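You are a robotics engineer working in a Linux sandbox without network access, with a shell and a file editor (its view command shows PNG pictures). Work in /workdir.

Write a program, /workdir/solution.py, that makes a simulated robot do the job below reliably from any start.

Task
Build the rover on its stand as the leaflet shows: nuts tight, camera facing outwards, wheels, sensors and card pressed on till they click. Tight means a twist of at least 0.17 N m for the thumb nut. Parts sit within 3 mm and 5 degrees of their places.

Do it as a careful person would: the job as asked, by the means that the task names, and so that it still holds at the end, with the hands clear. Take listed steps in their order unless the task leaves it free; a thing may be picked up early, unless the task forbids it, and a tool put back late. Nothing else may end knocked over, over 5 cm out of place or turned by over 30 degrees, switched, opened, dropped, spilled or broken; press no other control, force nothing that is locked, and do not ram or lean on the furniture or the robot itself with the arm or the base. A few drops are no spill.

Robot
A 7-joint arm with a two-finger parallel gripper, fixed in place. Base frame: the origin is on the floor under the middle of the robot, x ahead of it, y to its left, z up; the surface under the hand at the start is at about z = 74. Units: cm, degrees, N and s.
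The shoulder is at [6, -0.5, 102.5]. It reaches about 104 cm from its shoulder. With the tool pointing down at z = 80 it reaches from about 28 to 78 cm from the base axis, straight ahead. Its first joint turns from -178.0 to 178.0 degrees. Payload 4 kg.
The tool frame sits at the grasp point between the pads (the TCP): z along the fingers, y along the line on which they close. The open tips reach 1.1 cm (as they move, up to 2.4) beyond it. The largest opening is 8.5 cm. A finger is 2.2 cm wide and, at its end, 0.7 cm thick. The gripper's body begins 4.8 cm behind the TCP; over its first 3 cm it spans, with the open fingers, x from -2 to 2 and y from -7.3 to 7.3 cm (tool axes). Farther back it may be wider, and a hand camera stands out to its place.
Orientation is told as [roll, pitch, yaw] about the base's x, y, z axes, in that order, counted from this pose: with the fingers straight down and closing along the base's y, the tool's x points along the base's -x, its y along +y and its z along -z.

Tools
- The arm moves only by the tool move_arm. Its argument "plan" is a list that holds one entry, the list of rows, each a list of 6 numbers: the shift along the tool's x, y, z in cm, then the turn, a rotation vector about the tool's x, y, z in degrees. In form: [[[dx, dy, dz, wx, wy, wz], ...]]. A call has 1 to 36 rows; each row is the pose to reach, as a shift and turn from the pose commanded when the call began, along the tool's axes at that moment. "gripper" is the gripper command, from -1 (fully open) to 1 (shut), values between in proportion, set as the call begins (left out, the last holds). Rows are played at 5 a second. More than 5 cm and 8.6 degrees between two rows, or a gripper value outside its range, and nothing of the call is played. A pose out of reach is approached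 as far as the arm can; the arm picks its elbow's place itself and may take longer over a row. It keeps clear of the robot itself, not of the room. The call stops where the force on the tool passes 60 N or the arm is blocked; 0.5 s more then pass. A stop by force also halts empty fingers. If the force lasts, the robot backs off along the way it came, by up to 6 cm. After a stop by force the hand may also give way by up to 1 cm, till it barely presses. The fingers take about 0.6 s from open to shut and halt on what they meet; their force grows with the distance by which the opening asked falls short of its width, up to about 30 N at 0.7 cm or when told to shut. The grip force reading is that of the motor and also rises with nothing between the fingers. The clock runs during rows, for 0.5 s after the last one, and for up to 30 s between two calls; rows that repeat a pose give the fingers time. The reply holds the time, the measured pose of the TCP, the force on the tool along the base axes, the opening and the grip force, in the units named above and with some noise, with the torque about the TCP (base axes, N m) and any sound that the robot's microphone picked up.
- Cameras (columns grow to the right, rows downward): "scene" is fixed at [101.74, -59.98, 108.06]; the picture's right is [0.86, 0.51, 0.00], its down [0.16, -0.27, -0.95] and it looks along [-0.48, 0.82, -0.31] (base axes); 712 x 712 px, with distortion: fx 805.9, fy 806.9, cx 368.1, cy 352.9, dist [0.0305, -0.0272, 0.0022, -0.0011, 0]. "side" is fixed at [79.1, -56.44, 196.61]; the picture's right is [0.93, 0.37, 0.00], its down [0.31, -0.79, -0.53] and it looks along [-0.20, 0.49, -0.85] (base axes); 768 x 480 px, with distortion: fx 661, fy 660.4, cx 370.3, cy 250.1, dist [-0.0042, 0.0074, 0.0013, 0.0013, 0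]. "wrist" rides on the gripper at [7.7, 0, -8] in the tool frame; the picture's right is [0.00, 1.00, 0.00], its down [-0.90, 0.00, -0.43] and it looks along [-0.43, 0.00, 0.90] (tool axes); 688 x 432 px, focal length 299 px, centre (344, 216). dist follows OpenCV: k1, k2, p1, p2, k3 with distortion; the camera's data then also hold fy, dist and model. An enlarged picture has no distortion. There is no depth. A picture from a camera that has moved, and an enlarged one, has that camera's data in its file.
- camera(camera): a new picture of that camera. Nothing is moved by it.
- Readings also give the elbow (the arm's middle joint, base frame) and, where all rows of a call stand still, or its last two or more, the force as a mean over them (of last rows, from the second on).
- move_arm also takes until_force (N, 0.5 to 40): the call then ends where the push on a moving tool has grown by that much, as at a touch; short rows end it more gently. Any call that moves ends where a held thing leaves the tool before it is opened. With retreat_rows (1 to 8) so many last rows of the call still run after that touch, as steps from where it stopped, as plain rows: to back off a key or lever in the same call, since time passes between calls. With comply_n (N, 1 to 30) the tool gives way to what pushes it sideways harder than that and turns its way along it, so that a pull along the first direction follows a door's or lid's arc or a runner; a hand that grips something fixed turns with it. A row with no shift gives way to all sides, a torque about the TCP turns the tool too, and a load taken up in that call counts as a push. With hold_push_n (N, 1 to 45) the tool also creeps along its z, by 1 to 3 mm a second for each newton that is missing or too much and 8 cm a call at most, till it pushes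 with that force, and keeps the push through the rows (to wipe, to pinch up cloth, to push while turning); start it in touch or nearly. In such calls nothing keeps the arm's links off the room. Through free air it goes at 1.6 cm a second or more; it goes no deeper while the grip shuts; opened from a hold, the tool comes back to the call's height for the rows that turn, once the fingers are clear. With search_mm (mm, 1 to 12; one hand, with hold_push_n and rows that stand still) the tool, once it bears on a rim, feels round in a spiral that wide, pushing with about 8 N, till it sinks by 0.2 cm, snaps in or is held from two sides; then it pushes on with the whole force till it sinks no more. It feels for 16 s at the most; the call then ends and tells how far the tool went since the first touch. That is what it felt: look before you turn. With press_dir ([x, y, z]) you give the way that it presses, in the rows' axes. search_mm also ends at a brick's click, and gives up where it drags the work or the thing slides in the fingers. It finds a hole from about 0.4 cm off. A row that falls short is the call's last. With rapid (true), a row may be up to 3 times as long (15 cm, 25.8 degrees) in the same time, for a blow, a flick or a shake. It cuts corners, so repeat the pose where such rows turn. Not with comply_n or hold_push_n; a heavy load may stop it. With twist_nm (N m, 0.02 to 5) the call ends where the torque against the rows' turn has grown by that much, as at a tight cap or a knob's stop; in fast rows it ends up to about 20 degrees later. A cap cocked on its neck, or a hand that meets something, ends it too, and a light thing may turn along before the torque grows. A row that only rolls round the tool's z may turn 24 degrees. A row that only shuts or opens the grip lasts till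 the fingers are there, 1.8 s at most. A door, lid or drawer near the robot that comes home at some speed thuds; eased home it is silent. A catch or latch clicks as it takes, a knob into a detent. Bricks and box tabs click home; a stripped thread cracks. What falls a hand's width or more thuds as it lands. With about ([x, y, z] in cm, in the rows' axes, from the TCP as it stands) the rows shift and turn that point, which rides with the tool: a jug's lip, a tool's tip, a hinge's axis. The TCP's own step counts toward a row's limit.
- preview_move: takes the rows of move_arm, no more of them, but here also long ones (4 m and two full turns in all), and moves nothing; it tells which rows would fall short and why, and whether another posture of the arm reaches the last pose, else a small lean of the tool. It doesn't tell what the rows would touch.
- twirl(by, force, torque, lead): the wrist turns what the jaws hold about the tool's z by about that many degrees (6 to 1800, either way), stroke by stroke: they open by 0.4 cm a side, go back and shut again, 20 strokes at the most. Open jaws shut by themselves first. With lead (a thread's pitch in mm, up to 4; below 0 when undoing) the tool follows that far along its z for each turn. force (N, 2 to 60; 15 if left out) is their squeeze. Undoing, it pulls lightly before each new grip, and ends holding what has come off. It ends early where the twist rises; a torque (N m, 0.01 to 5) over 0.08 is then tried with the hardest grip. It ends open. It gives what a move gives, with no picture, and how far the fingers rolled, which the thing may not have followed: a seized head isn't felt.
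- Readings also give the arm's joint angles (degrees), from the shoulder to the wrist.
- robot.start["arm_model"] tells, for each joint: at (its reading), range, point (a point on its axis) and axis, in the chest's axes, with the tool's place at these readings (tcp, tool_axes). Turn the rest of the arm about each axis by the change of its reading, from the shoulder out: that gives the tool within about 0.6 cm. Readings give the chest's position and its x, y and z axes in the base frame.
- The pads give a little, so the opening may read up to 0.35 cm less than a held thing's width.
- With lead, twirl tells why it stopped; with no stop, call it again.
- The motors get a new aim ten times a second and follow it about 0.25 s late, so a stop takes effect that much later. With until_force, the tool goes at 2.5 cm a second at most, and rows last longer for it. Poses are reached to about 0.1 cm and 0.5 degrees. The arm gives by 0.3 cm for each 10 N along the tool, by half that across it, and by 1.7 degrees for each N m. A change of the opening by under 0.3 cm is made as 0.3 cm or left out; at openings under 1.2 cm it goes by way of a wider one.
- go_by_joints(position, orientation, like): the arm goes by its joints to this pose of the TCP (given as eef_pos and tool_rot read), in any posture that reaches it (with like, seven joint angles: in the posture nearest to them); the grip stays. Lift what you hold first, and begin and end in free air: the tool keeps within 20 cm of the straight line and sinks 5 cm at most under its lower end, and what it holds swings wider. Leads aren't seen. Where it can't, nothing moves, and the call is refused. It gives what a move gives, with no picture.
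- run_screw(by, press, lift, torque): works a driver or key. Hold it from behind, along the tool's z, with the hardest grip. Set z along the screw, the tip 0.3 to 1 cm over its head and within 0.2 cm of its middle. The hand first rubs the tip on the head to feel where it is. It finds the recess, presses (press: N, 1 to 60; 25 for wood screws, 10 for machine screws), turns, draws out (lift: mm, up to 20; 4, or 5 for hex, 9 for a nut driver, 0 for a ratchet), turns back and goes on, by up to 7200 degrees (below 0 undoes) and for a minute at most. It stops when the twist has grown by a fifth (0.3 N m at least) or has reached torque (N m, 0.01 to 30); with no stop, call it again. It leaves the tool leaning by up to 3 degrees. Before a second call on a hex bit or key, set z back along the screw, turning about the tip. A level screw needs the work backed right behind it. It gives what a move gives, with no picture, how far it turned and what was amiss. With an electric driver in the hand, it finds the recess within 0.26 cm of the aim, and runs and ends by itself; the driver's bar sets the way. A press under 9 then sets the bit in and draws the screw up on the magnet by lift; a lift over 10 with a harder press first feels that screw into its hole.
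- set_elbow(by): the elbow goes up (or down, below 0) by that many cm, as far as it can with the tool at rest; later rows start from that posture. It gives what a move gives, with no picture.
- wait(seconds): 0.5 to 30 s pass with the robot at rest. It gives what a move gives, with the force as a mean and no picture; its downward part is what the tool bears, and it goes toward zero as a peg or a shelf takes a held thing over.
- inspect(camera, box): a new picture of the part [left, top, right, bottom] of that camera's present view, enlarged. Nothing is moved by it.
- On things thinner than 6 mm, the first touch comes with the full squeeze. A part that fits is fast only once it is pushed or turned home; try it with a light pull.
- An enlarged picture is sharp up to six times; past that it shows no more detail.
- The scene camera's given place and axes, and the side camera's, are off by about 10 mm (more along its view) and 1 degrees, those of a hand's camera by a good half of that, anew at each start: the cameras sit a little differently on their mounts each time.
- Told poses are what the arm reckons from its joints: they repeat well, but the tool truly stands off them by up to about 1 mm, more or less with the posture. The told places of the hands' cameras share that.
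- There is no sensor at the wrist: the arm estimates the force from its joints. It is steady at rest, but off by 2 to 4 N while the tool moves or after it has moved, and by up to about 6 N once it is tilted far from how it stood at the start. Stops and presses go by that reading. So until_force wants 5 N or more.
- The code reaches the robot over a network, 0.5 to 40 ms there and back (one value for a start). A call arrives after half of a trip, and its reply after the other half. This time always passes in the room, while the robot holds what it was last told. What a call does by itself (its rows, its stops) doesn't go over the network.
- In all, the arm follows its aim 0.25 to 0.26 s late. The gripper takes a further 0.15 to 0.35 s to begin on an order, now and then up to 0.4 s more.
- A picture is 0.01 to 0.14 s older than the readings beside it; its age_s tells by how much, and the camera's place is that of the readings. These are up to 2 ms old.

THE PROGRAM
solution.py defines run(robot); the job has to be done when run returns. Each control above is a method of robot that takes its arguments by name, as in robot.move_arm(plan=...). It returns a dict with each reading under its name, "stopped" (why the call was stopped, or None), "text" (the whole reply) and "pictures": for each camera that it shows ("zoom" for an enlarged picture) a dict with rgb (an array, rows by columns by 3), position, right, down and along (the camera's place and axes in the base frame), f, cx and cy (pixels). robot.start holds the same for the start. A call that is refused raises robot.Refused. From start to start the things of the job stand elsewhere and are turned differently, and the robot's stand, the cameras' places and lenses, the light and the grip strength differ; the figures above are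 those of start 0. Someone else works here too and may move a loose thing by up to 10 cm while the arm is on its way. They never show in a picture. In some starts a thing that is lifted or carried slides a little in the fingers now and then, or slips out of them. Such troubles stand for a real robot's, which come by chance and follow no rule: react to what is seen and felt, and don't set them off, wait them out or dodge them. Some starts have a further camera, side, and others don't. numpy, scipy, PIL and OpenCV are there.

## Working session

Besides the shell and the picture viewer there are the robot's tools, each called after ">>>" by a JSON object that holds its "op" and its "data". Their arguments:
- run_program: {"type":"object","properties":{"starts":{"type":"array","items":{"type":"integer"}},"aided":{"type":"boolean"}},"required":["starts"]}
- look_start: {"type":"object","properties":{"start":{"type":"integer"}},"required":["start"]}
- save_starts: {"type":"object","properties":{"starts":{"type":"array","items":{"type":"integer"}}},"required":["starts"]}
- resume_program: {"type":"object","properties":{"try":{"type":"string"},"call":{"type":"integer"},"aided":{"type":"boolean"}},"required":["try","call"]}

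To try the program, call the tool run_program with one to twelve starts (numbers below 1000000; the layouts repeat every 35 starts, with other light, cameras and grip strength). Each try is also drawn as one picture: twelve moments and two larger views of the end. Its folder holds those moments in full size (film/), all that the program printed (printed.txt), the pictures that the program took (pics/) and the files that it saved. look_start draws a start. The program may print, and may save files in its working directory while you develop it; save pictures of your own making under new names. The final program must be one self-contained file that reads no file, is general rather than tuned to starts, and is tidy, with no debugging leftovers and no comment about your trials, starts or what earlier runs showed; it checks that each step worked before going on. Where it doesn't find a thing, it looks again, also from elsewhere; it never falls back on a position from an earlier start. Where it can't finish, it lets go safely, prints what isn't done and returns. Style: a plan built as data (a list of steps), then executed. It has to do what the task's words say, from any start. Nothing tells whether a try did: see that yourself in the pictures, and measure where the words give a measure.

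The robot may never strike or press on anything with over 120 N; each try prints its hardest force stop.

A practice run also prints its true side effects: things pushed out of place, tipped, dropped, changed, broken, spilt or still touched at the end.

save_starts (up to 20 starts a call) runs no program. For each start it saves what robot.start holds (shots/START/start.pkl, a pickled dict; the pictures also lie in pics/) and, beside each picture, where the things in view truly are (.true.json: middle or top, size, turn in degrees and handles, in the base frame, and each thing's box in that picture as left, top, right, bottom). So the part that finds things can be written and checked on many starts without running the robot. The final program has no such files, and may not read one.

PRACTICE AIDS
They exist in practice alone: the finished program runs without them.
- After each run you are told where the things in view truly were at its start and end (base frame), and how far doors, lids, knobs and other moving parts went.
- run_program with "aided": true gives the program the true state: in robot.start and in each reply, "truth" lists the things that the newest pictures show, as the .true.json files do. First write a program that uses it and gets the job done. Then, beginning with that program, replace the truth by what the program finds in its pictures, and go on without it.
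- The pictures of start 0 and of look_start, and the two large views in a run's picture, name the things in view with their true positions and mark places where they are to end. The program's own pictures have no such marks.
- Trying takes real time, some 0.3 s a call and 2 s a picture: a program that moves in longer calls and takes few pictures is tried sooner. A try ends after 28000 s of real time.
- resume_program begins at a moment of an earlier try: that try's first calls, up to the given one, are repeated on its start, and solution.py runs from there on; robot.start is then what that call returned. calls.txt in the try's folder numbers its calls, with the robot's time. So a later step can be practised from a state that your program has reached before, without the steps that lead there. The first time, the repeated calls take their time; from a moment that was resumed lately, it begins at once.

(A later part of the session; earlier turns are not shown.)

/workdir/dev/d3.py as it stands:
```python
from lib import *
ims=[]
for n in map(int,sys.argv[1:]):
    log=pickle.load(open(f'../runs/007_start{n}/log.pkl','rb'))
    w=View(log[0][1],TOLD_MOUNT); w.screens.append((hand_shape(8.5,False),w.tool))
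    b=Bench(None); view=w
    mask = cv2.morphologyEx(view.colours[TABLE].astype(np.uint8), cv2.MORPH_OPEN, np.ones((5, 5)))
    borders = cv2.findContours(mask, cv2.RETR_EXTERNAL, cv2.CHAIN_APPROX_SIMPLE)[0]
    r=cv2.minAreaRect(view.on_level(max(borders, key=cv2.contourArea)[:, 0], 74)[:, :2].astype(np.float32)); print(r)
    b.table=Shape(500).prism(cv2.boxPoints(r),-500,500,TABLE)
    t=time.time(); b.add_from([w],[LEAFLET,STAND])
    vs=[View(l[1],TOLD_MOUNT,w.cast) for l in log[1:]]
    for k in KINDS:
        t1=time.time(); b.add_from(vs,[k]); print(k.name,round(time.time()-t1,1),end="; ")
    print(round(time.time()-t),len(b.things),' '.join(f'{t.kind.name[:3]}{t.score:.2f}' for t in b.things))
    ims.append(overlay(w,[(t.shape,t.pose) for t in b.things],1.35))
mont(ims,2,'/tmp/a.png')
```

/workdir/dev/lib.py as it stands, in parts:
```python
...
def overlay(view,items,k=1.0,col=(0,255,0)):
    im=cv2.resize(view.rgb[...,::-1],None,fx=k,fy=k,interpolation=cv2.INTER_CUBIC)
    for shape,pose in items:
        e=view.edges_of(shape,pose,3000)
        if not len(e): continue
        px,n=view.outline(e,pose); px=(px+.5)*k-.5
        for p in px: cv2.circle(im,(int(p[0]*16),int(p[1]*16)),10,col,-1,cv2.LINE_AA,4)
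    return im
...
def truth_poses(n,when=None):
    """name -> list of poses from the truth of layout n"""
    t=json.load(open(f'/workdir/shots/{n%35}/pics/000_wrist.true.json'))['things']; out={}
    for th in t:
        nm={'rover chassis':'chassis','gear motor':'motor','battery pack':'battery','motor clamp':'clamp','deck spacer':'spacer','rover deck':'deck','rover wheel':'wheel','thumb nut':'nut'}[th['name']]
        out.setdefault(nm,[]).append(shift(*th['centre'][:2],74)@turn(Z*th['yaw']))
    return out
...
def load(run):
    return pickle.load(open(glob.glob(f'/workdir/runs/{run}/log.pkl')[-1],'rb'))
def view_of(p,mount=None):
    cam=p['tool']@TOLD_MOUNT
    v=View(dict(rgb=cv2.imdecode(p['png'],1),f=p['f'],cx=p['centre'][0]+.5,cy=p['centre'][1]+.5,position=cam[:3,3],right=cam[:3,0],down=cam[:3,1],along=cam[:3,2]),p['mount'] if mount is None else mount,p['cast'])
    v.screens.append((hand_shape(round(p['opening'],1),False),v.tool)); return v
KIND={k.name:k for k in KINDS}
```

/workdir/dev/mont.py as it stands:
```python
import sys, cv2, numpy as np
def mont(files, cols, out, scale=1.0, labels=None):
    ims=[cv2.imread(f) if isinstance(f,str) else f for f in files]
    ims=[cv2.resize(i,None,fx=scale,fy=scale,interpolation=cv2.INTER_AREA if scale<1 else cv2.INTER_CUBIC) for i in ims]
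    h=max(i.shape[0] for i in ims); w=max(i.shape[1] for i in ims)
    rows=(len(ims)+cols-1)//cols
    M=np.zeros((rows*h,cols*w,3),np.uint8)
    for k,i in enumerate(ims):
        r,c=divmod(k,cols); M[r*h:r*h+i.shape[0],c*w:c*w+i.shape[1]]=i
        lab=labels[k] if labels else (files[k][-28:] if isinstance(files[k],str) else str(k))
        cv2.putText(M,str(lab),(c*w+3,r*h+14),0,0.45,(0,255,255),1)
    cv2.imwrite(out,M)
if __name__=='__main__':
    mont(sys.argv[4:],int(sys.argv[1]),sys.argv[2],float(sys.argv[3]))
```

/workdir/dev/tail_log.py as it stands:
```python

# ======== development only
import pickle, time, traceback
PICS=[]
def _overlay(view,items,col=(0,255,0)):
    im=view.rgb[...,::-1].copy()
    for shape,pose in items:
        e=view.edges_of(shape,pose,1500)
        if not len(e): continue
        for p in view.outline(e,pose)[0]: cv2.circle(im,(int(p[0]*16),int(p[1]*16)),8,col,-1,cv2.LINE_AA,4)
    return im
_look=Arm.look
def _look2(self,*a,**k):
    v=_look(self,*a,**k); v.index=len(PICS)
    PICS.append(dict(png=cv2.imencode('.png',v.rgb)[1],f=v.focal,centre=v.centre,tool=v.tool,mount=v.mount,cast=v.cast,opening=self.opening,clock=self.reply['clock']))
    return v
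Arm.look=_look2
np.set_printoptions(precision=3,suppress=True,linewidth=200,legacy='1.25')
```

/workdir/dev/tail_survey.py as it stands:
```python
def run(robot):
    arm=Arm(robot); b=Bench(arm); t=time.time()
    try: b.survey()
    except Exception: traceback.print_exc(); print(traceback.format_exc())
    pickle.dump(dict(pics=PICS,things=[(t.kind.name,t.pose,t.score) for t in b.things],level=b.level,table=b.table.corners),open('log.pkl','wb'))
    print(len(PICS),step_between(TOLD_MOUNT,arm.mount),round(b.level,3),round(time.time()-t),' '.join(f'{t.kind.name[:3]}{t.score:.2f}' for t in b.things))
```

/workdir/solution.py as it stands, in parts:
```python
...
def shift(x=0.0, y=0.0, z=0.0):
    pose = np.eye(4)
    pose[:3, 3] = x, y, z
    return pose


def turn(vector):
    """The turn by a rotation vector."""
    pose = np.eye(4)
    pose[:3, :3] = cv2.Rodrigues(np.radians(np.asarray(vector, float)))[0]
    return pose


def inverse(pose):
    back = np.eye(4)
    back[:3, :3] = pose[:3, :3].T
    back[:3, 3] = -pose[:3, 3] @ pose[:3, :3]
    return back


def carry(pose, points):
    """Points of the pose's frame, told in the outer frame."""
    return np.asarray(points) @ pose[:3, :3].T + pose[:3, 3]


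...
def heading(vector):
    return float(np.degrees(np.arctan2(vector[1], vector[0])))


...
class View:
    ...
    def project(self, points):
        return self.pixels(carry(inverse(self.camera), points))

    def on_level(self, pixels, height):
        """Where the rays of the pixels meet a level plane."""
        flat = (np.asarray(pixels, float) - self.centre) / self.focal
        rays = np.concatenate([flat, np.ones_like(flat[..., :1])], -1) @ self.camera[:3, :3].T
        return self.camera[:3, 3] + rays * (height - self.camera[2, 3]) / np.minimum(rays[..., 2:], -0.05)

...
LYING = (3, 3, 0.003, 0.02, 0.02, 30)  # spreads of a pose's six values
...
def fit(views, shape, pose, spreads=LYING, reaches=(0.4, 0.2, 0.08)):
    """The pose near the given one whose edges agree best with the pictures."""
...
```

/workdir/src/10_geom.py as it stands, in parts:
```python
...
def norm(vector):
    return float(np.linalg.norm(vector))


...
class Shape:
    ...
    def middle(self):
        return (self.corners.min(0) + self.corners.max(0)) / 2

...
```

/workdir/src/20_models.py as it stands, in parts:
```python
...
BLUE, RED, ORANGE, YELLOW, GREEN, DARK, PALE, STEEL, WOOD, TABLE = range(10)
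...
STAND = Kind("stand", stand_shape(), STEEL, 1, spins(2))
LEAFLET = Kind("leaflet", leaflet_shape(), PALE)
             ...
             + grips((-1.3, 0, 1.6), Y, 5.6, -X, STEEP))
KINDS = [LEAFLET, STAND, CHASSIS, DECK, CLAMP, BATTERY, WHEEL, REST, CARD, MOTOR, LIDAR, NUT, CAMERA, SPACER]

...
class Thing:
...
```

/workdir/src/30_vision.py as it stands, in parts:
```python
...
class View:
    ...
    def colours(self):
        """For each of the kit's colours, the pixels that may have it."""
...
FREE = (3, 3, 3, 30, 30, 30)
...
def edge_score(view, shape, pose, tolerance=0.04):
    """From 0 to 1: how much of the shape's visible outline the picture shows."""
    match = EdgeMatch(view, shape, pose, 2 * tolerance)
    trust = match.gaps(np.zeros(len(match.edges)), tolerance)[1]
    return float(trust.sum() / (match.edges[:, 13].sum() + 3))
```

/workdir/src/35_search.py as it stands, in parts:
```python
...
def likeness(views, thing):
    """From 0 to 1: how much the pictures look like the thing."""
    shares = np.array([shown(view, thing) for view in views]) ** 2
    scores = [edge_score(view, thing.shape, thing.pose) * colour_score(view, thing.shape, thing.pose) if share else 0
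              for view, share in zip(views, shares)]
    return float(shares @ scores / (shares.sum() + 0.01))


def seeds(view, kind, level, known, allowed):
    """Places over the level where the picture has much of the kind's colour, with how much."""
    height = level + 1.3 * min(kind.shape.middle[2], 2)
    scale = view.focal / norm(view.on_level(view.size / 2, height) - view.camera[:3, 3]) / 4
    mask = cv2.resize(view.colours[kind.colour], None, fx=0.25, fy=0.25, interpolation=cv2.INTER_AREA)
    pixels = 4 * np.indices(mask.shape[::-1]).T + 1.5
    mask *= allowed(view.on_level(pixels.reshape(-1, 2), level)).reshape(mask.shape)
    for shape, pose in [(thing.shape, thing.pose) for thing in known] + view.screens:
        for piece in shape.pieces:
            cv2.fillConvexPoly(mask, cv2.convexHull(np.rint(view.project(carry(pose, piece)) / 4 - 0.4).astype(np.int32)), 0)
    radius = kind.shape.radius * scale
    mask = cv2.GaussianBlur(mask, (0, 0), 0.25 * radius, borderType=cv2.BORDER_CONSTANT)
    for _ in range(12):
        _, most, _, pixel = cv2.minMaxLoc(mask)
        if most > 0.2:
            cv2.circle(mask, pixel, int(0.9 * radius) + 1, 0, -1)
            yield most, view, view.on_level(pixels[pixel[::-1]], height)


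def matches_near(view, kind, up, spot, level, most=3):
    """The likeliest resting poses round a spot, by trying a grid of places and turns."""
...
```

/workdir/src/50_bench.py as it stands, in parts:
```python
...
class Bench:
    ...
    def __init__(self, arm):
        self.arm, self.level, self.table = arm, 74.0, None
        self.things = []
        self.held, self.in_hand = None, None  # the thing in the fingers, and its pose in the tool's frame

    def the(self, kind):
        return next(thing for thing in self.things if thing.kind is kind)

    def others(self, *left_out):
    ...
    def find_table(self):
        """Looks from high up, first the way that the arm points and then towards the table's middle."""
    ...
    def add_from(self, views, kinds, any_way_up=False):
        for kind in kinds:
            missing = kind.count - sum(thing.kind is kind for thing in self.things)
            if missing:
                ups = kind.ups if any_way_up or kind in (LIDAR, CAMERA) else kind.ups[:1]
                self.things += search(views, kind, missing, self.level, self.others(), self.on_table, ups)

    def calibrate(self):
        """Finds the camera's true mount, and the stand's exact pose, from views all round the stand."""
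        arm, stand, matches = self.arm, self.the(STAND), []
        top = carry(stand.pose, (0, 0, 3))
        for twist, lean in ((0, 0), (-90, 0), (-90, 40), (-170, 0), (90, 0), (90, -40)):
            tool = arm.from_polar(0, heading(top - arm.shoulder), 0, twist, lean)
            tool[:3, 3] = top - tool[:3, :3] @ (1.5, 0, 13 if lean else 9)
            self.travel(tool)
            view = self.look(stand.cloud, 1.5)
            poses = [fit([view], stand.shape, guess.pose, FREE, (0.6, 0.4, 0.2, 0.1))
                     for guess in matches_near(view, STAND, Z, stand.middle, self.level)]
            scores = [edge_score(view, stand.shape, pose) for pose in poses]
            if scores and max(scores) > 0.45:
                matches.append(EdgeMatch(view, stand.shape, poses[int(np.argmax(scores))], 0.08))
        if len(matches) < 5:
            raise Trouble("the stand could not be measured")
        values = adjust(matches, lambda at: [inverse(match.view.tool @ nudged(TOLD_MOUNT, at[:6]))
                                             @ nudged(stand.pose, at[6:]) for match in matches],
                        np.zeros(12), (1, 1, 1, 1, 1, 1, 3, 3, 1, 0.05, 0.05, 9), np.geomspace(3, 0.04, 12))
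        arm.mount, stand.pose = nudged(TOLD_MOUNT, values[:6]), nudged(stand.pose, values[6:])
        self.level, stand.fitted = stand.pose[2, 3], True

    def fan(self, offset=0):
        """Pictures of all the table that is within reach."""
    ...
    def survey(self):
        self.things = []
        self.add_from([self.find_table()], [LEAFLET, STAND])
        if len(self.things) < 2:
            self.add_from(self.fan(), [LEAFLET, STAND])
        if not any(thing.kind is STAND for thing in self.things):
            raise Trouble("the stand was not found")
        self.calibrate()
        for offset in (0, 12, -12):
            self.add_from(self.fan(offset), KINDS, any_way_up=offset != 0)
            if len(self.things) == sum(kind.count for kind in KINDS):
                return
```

View /tmp/a.png

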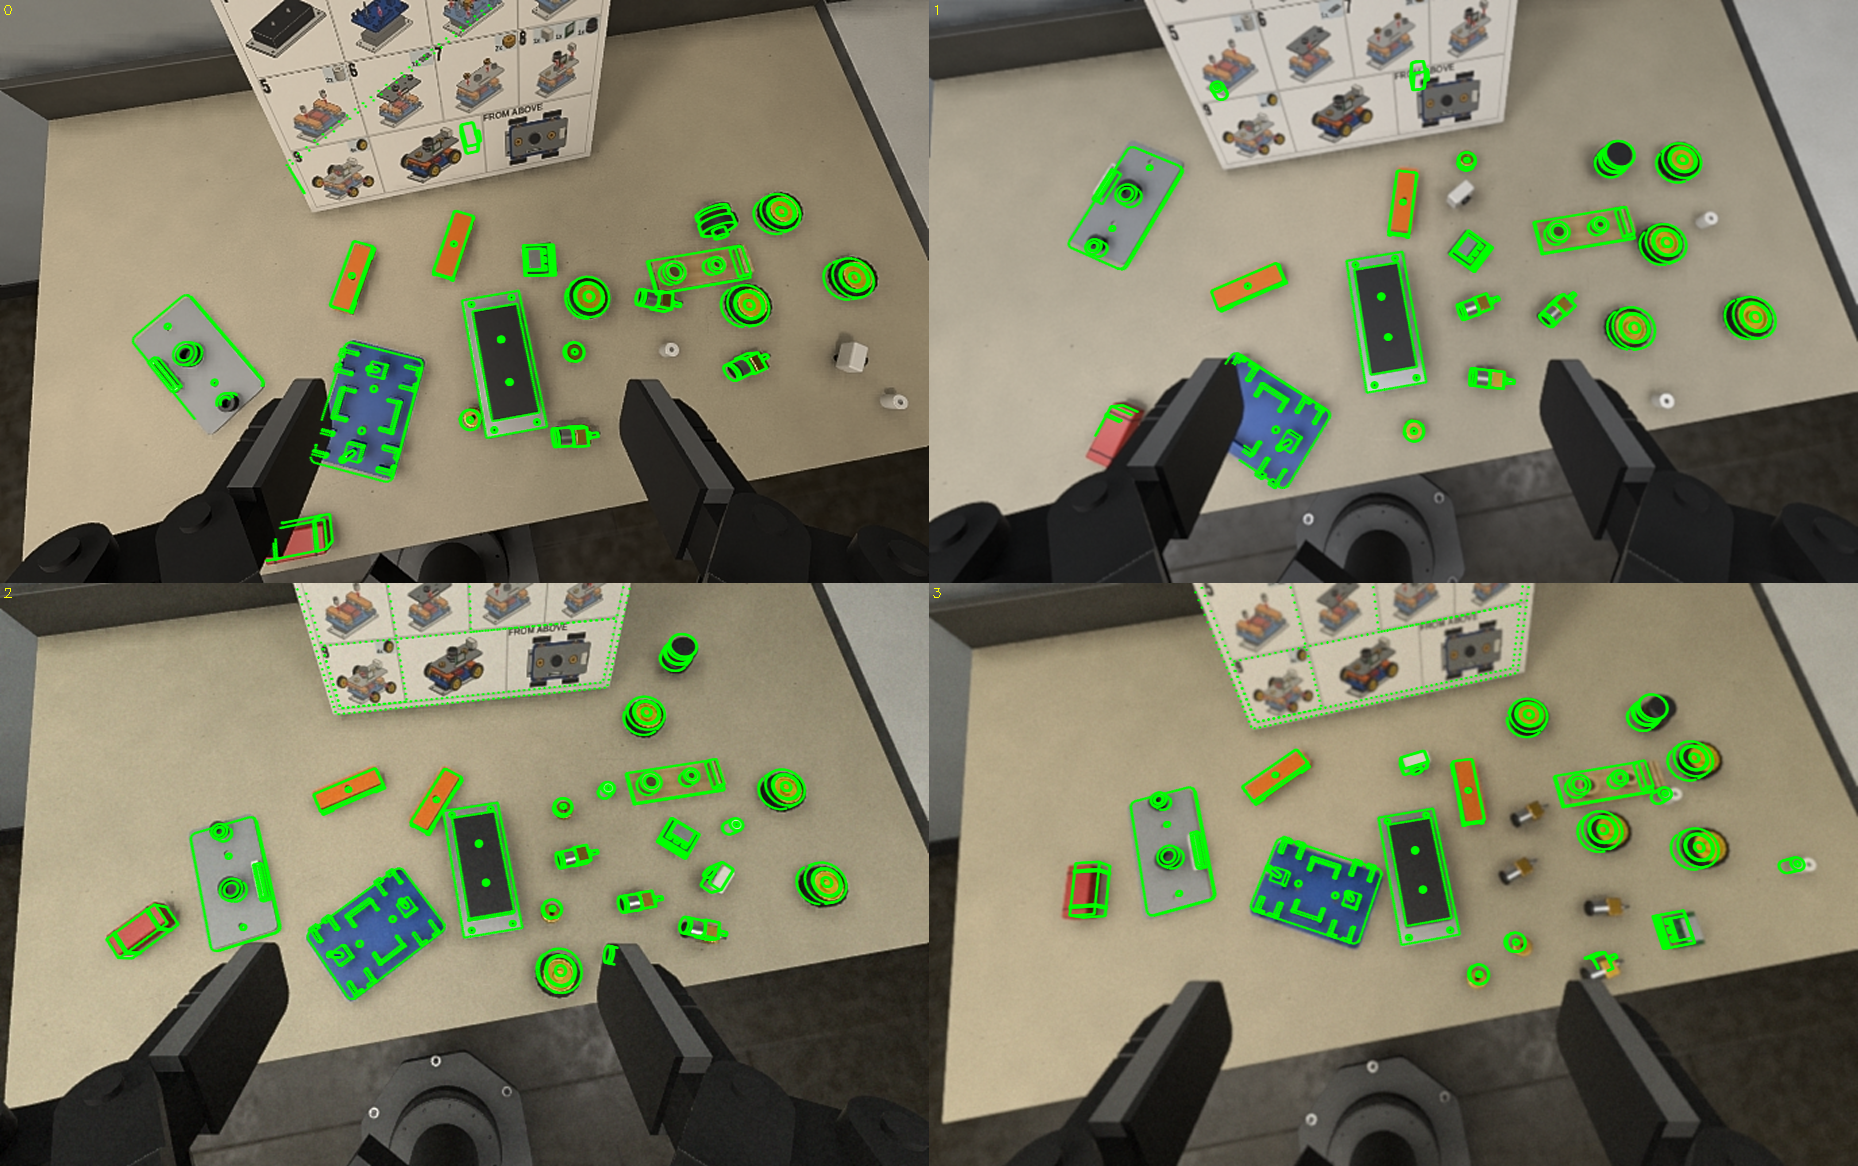

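```bash
cd /workdir && python - <<'E'
s=open('src/35_search.py').read()
s=s.replace('''def seeds(view, kind''','''def blanked(mask, view, known):
    """The quarter-size mask without the known things and the fingers."""
    for shape, pose in [(thing.shape, thing.pose) for thing in known] + view.screens:
        for piece in shape.pieces:
            corners = np.rint(view.project(carry(pose, piece)) / 4 - 0.4).astype(np.int32)
            cv2.fillConvexPoly(mask, cv2.convexHull(corners), 0)
    return mask


def coarse_mask(view, mask, level, known, allowed):
    """The mask at a quarter of its size, where it shows neither known things nor forbidden places; and its pixels."""
    mask = cv2.resize(mask, None, fx=0.25, fy=0.25, interpolation=cv2.INTER_AREA)
    pixels = 4 * np.indices(mask.shape[::-1]).T + 1.5
    for shape, pose in [(thing.shape, thing.pose) for thing in known] + view.screens:
        for piece in shape.pieces:
            corners = np.rint(view.project(carry(pose, piece)) / 4 - 0.4).astype(np.int32)
            cv2.fillConvexPoly(mask, cv2.convexHull(corners), 0)
    return mask * allowed(view.on_level(pixels.reshape(-1, 2), level)).reshape(mask.shape), pixels


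def find_leaflet(view, level, allowed):
    """The leaflet, if it shows: the largest patch that covers the table, with its straight foot in front."""
    mask, pixels = coarse_mask(view, 1 - view.colours[TABLE], level, [], allowed)
    mask = cv2.morphologyEx((mask > 0.5).astype(np.uint8), cv2.MORPH_OPEN, np.ones((5, 5)))
    borders = cv2.findContours(mask, cv2.RETR_EXTERNAL, cv2.CHAIN_APPROX_NONE)[0]
    if not borders:
        return []
    columns, rows = max(borders, key=cv2.contourArea)[:, 0].T
    border, feet = view.on_level(pixels[rows, columns], level), []
    for yaw in heading(border.mean(0)) + np.arange(-50, 50):
        frame = shift(*border.mean(0)) @ turn(Z * yaw)
        back, aside, _ = carry(inverse(frame), border).T
        feet += [(aside[abs(back - depth) < 0.7], frame @ shift(depth)) for depth in back[back < 0][::3]]
    aside, frame = max(feet, key=lambda foot: len(foot[0]))
    guesses = [Thing(LEAFLET, fit([view], LEAFLET.shape, frame @ shift(y=np.median(aside) + y), LYING, (2, 1, 0.5)))
               for y in (-6, -3, 0, 3, 6)]
    best = max(guesses, key=lambda guess: likeness([view], guess))
    best.score = likeness([view], best)
    return [best] if likeness([view], best) > 0.15 else []


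def seeds(view, kind''')
i=s.index('def blanked'); j=s.index('def coarse_mask'); s=s[:i]+s[j:]
i=s.index('    mask = cv2.resize(view.colours[kind.colour]'); j=s.index('    radius = kind.shape.radius * scale')
s=s[:i]+'    mask, pixels = coarse_mask(view, view.colours[kind.colour], level, known, allowed)\n'+s[j:]
open('src/35_search.py','w').write(s)
s=open('src/50_bench.py').read()
s=s.replace('''        self.things = []
        self.add_from([self.find_table()], [LEAFLET, STAND])
        if len(self.things) < 2:
            self.add_from(self.fan(), [LEAFLET, STAND])
        if not any(thing.kind is STAND for thing in self.things):
''','''        view = self.find_table()
        self.things = find_leaflet(view, self.level, self.on_table)
        self.add_from([view], [STAND])
        if not self.all(STAND):
            self.add_from(self.fan(), [STAND])
        if not self.all(STAND):
''').replace('''    def the(self, kind):
        return next(thing for thing in self.things if thing.kind is kind)
''','''    def all(self, kind):
        return [thing for thing in self.things if thing.kind is kind]
''').replace("self.the(STAND)","self.all(STAND)[0]").replace("kind.count - sum(thing.kind is kind for thing in self.things)","kind.count - len(self.all(kind))").replace("if len(self.things) == sum(kind.count for kind in KINDS):","if all(len(self.all(kind)) == kind.count for kind in KINDS):")
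open('src/50_bench.py','w').write(s)
s=open('src/20_models.py').read()
s=s.replace("KINDS = [LEAFLET, STAND,","KINDS = [STAND,")
open('src/20_models.py','w').write(s)
E
cat > dev/build.sh <<'E'
#!/bin/bash
cd /workdir; cat src/*.py "$@" > solution.py; python -m py_compile solution.py && wc -l solution.py
E
chmod +x dev/build.sh; bash dev/build.sh dev/tail_log.py dev/tail_survey.py
cd dev; sed -i 's/b.add_from(\[w\],\[LEAFLET,STAND\])/b.things=find_leaflet(w,74,b.on_table); b.add_from([w],[STAND])/; s/; print(k.name,round(time.time()-t1,1),end="; ")//; s/; print(r)//' d3.py; timeout 500 python d3.py 35 36 | cut -c1-450
```

```text
1102 solution.py
26 23 lea0.46 sta0.77 cha0.43 dec0.66 cla0.74 cla0.70 bat0.51 whe0.61 whe0.59 whe0.56 whe0.54 woo0.66 car0.65 mot0.44 mot0.43 mot0.43 mot0.36 lid0.54 thu0.52 thu0.43 cam0.68 spa0.71 spa0.65
23 23 lea0.47 sta0.75 cha0.36 dec0.61 cla0.70 cla0.69 bat0.54 whe0.50 whe0.49 whe0.46 whe0.46 woo0.68 car0.58 mot0.47 mot0.39 mot0.37 mot0.34 lid0.60 thu0.63 thu0.38 cam0.64 spa0.76 spa0.73
```

>>> {"op": "run_program", "data": {"starts": [38,39,52]}}

```text
start 38: the program ran to its end; ended at 35 s after 19 calls; force stops 0; side effects: none; picture: runs/008_start38/film.png
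truly, at the start (base frame, cm): rover chassis middle [43.6, 39.2, 77.2], turned 16.0 degrees; gear motor middle [61.8, 18.6, 75.1], turned -26.0 degrees; gear motor middle [56.7, 3.2, 75.1], turned -34.0 degrees; gear motor middle [69.6, 21.4, 75.1], turned -29.0 degrees; gear motor middle [63.9, 6.4, 75.1], turned -53.0 degrees; battery pack middle [25.9, 65.0, 75.1], turned -142.0 degrees; motor clamp middle [54.1, 54.0, 74.6], turned 163.0 degrees; deck spacer middle [83.0, 6.6, 74.9], turned 60.0 degrees; motor clamp middle [67.7, 30.3, 74.6], turned -137.0 degrees; deck spacer middle [83.9, -12.4, 74.9], turned 132.0 degrees; rover deck middle [36.6, 59.8, 74.8], turned -39.0 degrees; rover wheel middle [78.7, -0.6, 74.9], turned 172.0 degrees; rover wheel middle [73.4, 11.2, 74.9], turned -126.0 degrees; rover wheel middle [90.3, 5.7, 74.9], turned 129.0 degrees; rover wheel middle [82.4, 29.3, 74.9], turned -130.0 degrees; thumb nut middle [53.2, 13.1, 74.6], turned -172.0 degrees
truly, at the end (base frame, cm): rover chassis middle [43.6, 39.2, 77.2], turned 16.0 degrees; gear motor middle [61.8, 18.6, 75.1], turned -26.0 degrees; gear motor middle [56.7, 3.2, 75.1], turned -34.0 degrees; gear motor middle [69.6, 21.4, 75.1], turned -29.0 degrees; gear motor middle [63.9, 6.4, 75.1], turned -53.0 degrees; battery pack middle [25.9, 65.0, 75.1], turned -142.0 degrees; motor clamp middle [54.1, 54.0, 74.6], turned 163.0 degrees; deck spacer middle [83.0, 6.6, 74.9], turned 60.0 degrees; motor clamp middle [67.7, 30.3, 74.6], turned -137.0 degrees; deck spacer middle [83.9, -12.4, 74.9], turned 132.0 degrees; rover deck middle [36.6, 59.8, 74.8], turned -39.0 degrees; rover wheel middle [78.7, -0.6, 74.9], turned 172.0 degrees; rover wheel middle [73.4, 11.2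, 74.9], turned -126.0 degrees; rover wheel middle [90.3, 5.7, 74.9], turned 129.0 degrees; rover wheel middle [82.4, 29.3, 74.9], turned -130.0 degrees; thumb nut middle [53.2, 13.1, 74.6], turned -172.0 degrees
Traceback (most recent call last):
  File "solution.py", line 1099, in run
    try: b.survey()
         ~~~~~~~~^^
  File "solution.py", line 1073, in survey
    self.calibrate()
    ~~~~~~~~~~~~~~^^
  File "solution.py", line 1048, in calibrate
    raise Trouble("the stand could not be measured")
<run_path>.Trouble: the stand could not be measured
Traceback (most recent call last):
  File "solution.py", line 1099, in run
    try: b.survey()
         ~~~~~~~~^^
  File "solution.py", line 1073, in survey
    self.calibrate()
    ~~~~~~~~~~~~~~^^
  File "solution.py", line 1048, in calibrate
    raise Trouble("the stand could not be measured")
<run_path>.Trouble: the stand could not be measured

8 [0. 0. 0. 0. 0. 0.] 74.0 37 lea0.42 sta0.56

start 39: the program ran to its end; ended at 50 s after 30 calls; force stops 0; side effects: none; picture: runs/008_start39/film.png
truly, at the start (base frame, cm): rover chassis middle [34.6, 38.5, 77.2], turned -19.0 degrees; gear motor middle [69.3, 10.6, 75.1], turned -79.0 degrees; gear motor middle [52.5, 9.1, 75.1], turned -28.0 degrees; gear motor middle [60.7, 14.5, 75.1], turned -50.0 degrees; gear motor middle [66.7, 3.1, 75.1], turned -60.0 degrees; battery pack middle [57.1, 59.3, 75.1], turned -142.0 degrees; motor clamp middle [46.9, 55.5, 74.6], turned -11.0 degrees; deck spacer middle [41.1, 29.3, 74.9], turned -68.0 degrees; motor clamp middle [51.7, 45.4, 74.6], turned 32.0 degrees; deck spacer middle [65.1, 18.6, 74.9], turned 2.0 degrees; rover deck middle [21.6, 59.4, 74.8], turned -66.0 degrees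; rover wheel middle [93.3, 13.0, 74.9], turned 127.0 degrees; rover wheel middle [79.8, -13.8, 74.9], turned -89.0 degrees; rover wheel middle [60.5, 24.1, 74.9], turned -44.0 degrees; rover wheel middle [74.3, -4.3, 74.9], turned 144.0 degrees; thumb nut middle [68.3, 36.6, 74.6], turned -92.0 degrees
truly, at the end (base frame, cm): rover chassis middle [34.6, 38.5, 77.2], turned -19.0 degrees; gear motor middle [69.3, 10.6, 75.1], turned -79.0 degrees; gear motor middle [52.5, 9.1, 75.1], turned -28.0 degrees; gear motor middle [60.7, 14.5, 75.1], turned -50.0 degrees; gear motor middle [66.7, 3.1, 75.1], turned -60.0 degrees; battery pack middle [57.1, 59.3, 75.1], turned -142.0 degrees; motor clamp middle [46.9, 55.5, 74.6], turned -11.0 degrees; deck spacer middle [41.1, 29.3, 74.9], turned -68.0 degrees; motor clamp middle [51.7, 45.4, 74.6], turned 32.0 degrees; deck spacer middle [65.1, 18.6, 74.9], turned 2.0 degrees; rover deck middle [21.6, 59.4, 74.8], turned -66.0 degrees; rover wheel middle [93.3, 13.0, 74.9], turned 127.0 degrees; rover wheel middle [79.8, -13.8, 74.9], turned -89.0 degrees; rover wheel middle [60.5, 24.1, 74.9], turned -44.0 degrees; rover wheel middle [74.3, -4.3, 74.9], turned 144.0 degrees; thumb nut middle [68.3, 36.6, 74.6], turned -92.0 degrees
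14 [ 0.487  0.572 -0.487  0.336 -0.045 -0.054] 73.95 75 lea0.45 sta0.64 cha0.53 dec0.69 cla0.77 cla0.66 bat0.54 whe0.50 whe0.47 whe0.47 whe0.41 woo0.60 car0.62 mot0.40 mot0.40 mot0.38 mot0.33 lid0.59 thu0.60 thu0.59 cam0.54 spa0.69 spa0.69

start 52: the program ran to its end; ended at 50 s after 30 calls; force stops 0; side effects: none; picture: runs/008_start52/film.png
truly, at the start (base frame, cm): rover chassis middle [26.6, 40.9, 77.2], turned -45.0 degrees; gear motor middle [41.8, 9.0, 75.1], turned -31.0 degrees; gear motor middle [51.4, 16.7, 75.1], turned -68.0 degrees; gear motor middle [45.0, 14.7, 75.1], turned -37.0 degrees; gear motor middle [45.1, 0.9, 75.1], turned -55.0 degrees; battery pack middle [27.6, 21.7, 75.1], turned 43.0 degrees; motor clamp middle [44.4, 44.7, 74.6], turned -154.0 degrees; deck spacer middle [51.7, -4.8, 74.9], turned 62.0 degrees; motor clamp middle [27.2, 28.8, 74.6], turned -135.0 degrees; deck spacer middle [62.6, 28.5, 74.9], turned 36.0 degrees; rover deck middle [18.1, 59.2, 74.8], turned -76.0 degrees; rover wheel middle [77.6, 14.2, 74.9], turned -82.0 degrees; rover wheel middle [72.5, -11.9, 74.9], turned 21.0 degrees; rover wheel middle [68.8, 24.3, 74.9], turned -8.0 degrees; rover wheel middle [60.0, -2.0, 74.9], turned -130.0 degrees; thumb nut middle [32.4, 16.7, 74.6], turned 34.0 degrees
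truly, at the end (base frame, cm): rover chassis middle [26.6, 40.9, 77.2], turned -45.0 degrees; gear motor middle [41.8, 9.0, 75.1], turned -31.0 degrees; gear motor middle [51.4, 16.7, 75.1], turned -68.0 degrees; gear motor middle [45.0, 14.7, 75.1], turned -37.0 degrees; gear motor middle [45.1, 0.9, 75.1], turned -55.0 degrees; battery pack middle [27.6, 21.7, 75.1], turned 43.0 degrees; motor clamp middle [44.4, 44.7, 74.6], turned -154.0 degrees; deck spacer middle [51.7, -4.8, 74.9], turned 62.0 degrees; motor clamp middle [27.2, 28.8, 74.6], turned -135.0 degrees; deck spacer middle [62.6, 28.5, 74.9], turned 36.0 degrees; rover deck middle [18.1, 59.2, 74.8], turned -76.0 degrees; rover wheel middle [77.6, 14.2, 74.9], turned -82.0 degrees; rover wheel middle [72.5, -11.9, 74.9], turned 21.0 degrees; rover wheel middle [68.8, 24.3, 74.9], turned -8.0 degrees; rover wheel middle [60.0, -2.0, 74.9], turned -130.0 degrees; thumb nut middle [32.4, 16.7, 74.6], turned 34.0 degrees
14 [-0.598  0.167  0.016 -0.183 -0.101 -0.584] 73.993 80 lea0.50 sta0.76 cha0.60 dec0.75 cla0.80 cla0.75 bat0.41 whe0.74 whe0.69 whe0.68 whe0.66 woo0.73 car0.51 mot0.47 mot0.39 mot0.38 mot0.35 lid0.64 thu0.70 thu0.64 cam0.69 spa0.77 spa0.70
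```

```bash
cd /workdir/dev && cat > d4.py <<'E'
from lib import *
L=load('008_start38'); st=Thing(STAND,L['things'][1][1]); ims=[]
for p in L['pics'][2:8]:
    v=view_of(p); g=matches_near(v,STAND,Z,st.middle,74)
    ps=[fit([v],st.shape,x.pose,FREE,(.6,.4,.2,.1)) for x in g]; sc=[edge_score(v,st.shape,q) for q in ps]; print(np.round(sc,2),v.grain,p['f'])
    ims.append(overlay(v,[(st.shape,ps[np.argmax(sc)])] if ps else []))
mont(ims,3,'/tmp/a.png',.9)
for n in (39,52):
    L=load(f'008_start{n}'); T=truth_poses(n)
    print(' '.join(f"{k[:3]}{min(norm(Thing(KIND[a],p).middle[:2]-q[:2,3]) for a,p,s in L['things'] if a.endswith(k)):.2f}" for k in T for q in T[k]))
E
python d4.py
```

```text
[0.38 0.08 0.06] 0.008653279393911362 418.4
[0.71 0.1  0.07] 0.007777514401823282 583.3
[0.69 0.08 0.15] 0.007086746394634247 636.9
[0.69 0.08 0.05] 0.008739332668483257 424.5
[0.37 0.07 0.13] 0.007475883234292269 582.4
[0.46 0.08 0.07] 0.009926213882863522 635.5
cha0.11 mot0.07 mot0.18 mot0.11 mot0.06 bat0.02 cla0.13 cla0.02 spa0.08 spa0.08 dec0.06 whe0.04 whe0.23 whe0.11 whe0.19 nut0.02
cha0.11 mot0.18 mot0.19 mot0.17 mot0.20 bat0.18 cla0.09 cla0.11 spa0.21 spa0.14 dec0.11 whe0.11 whe0.14 whe0.15 whe0.18 nut0.20
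```

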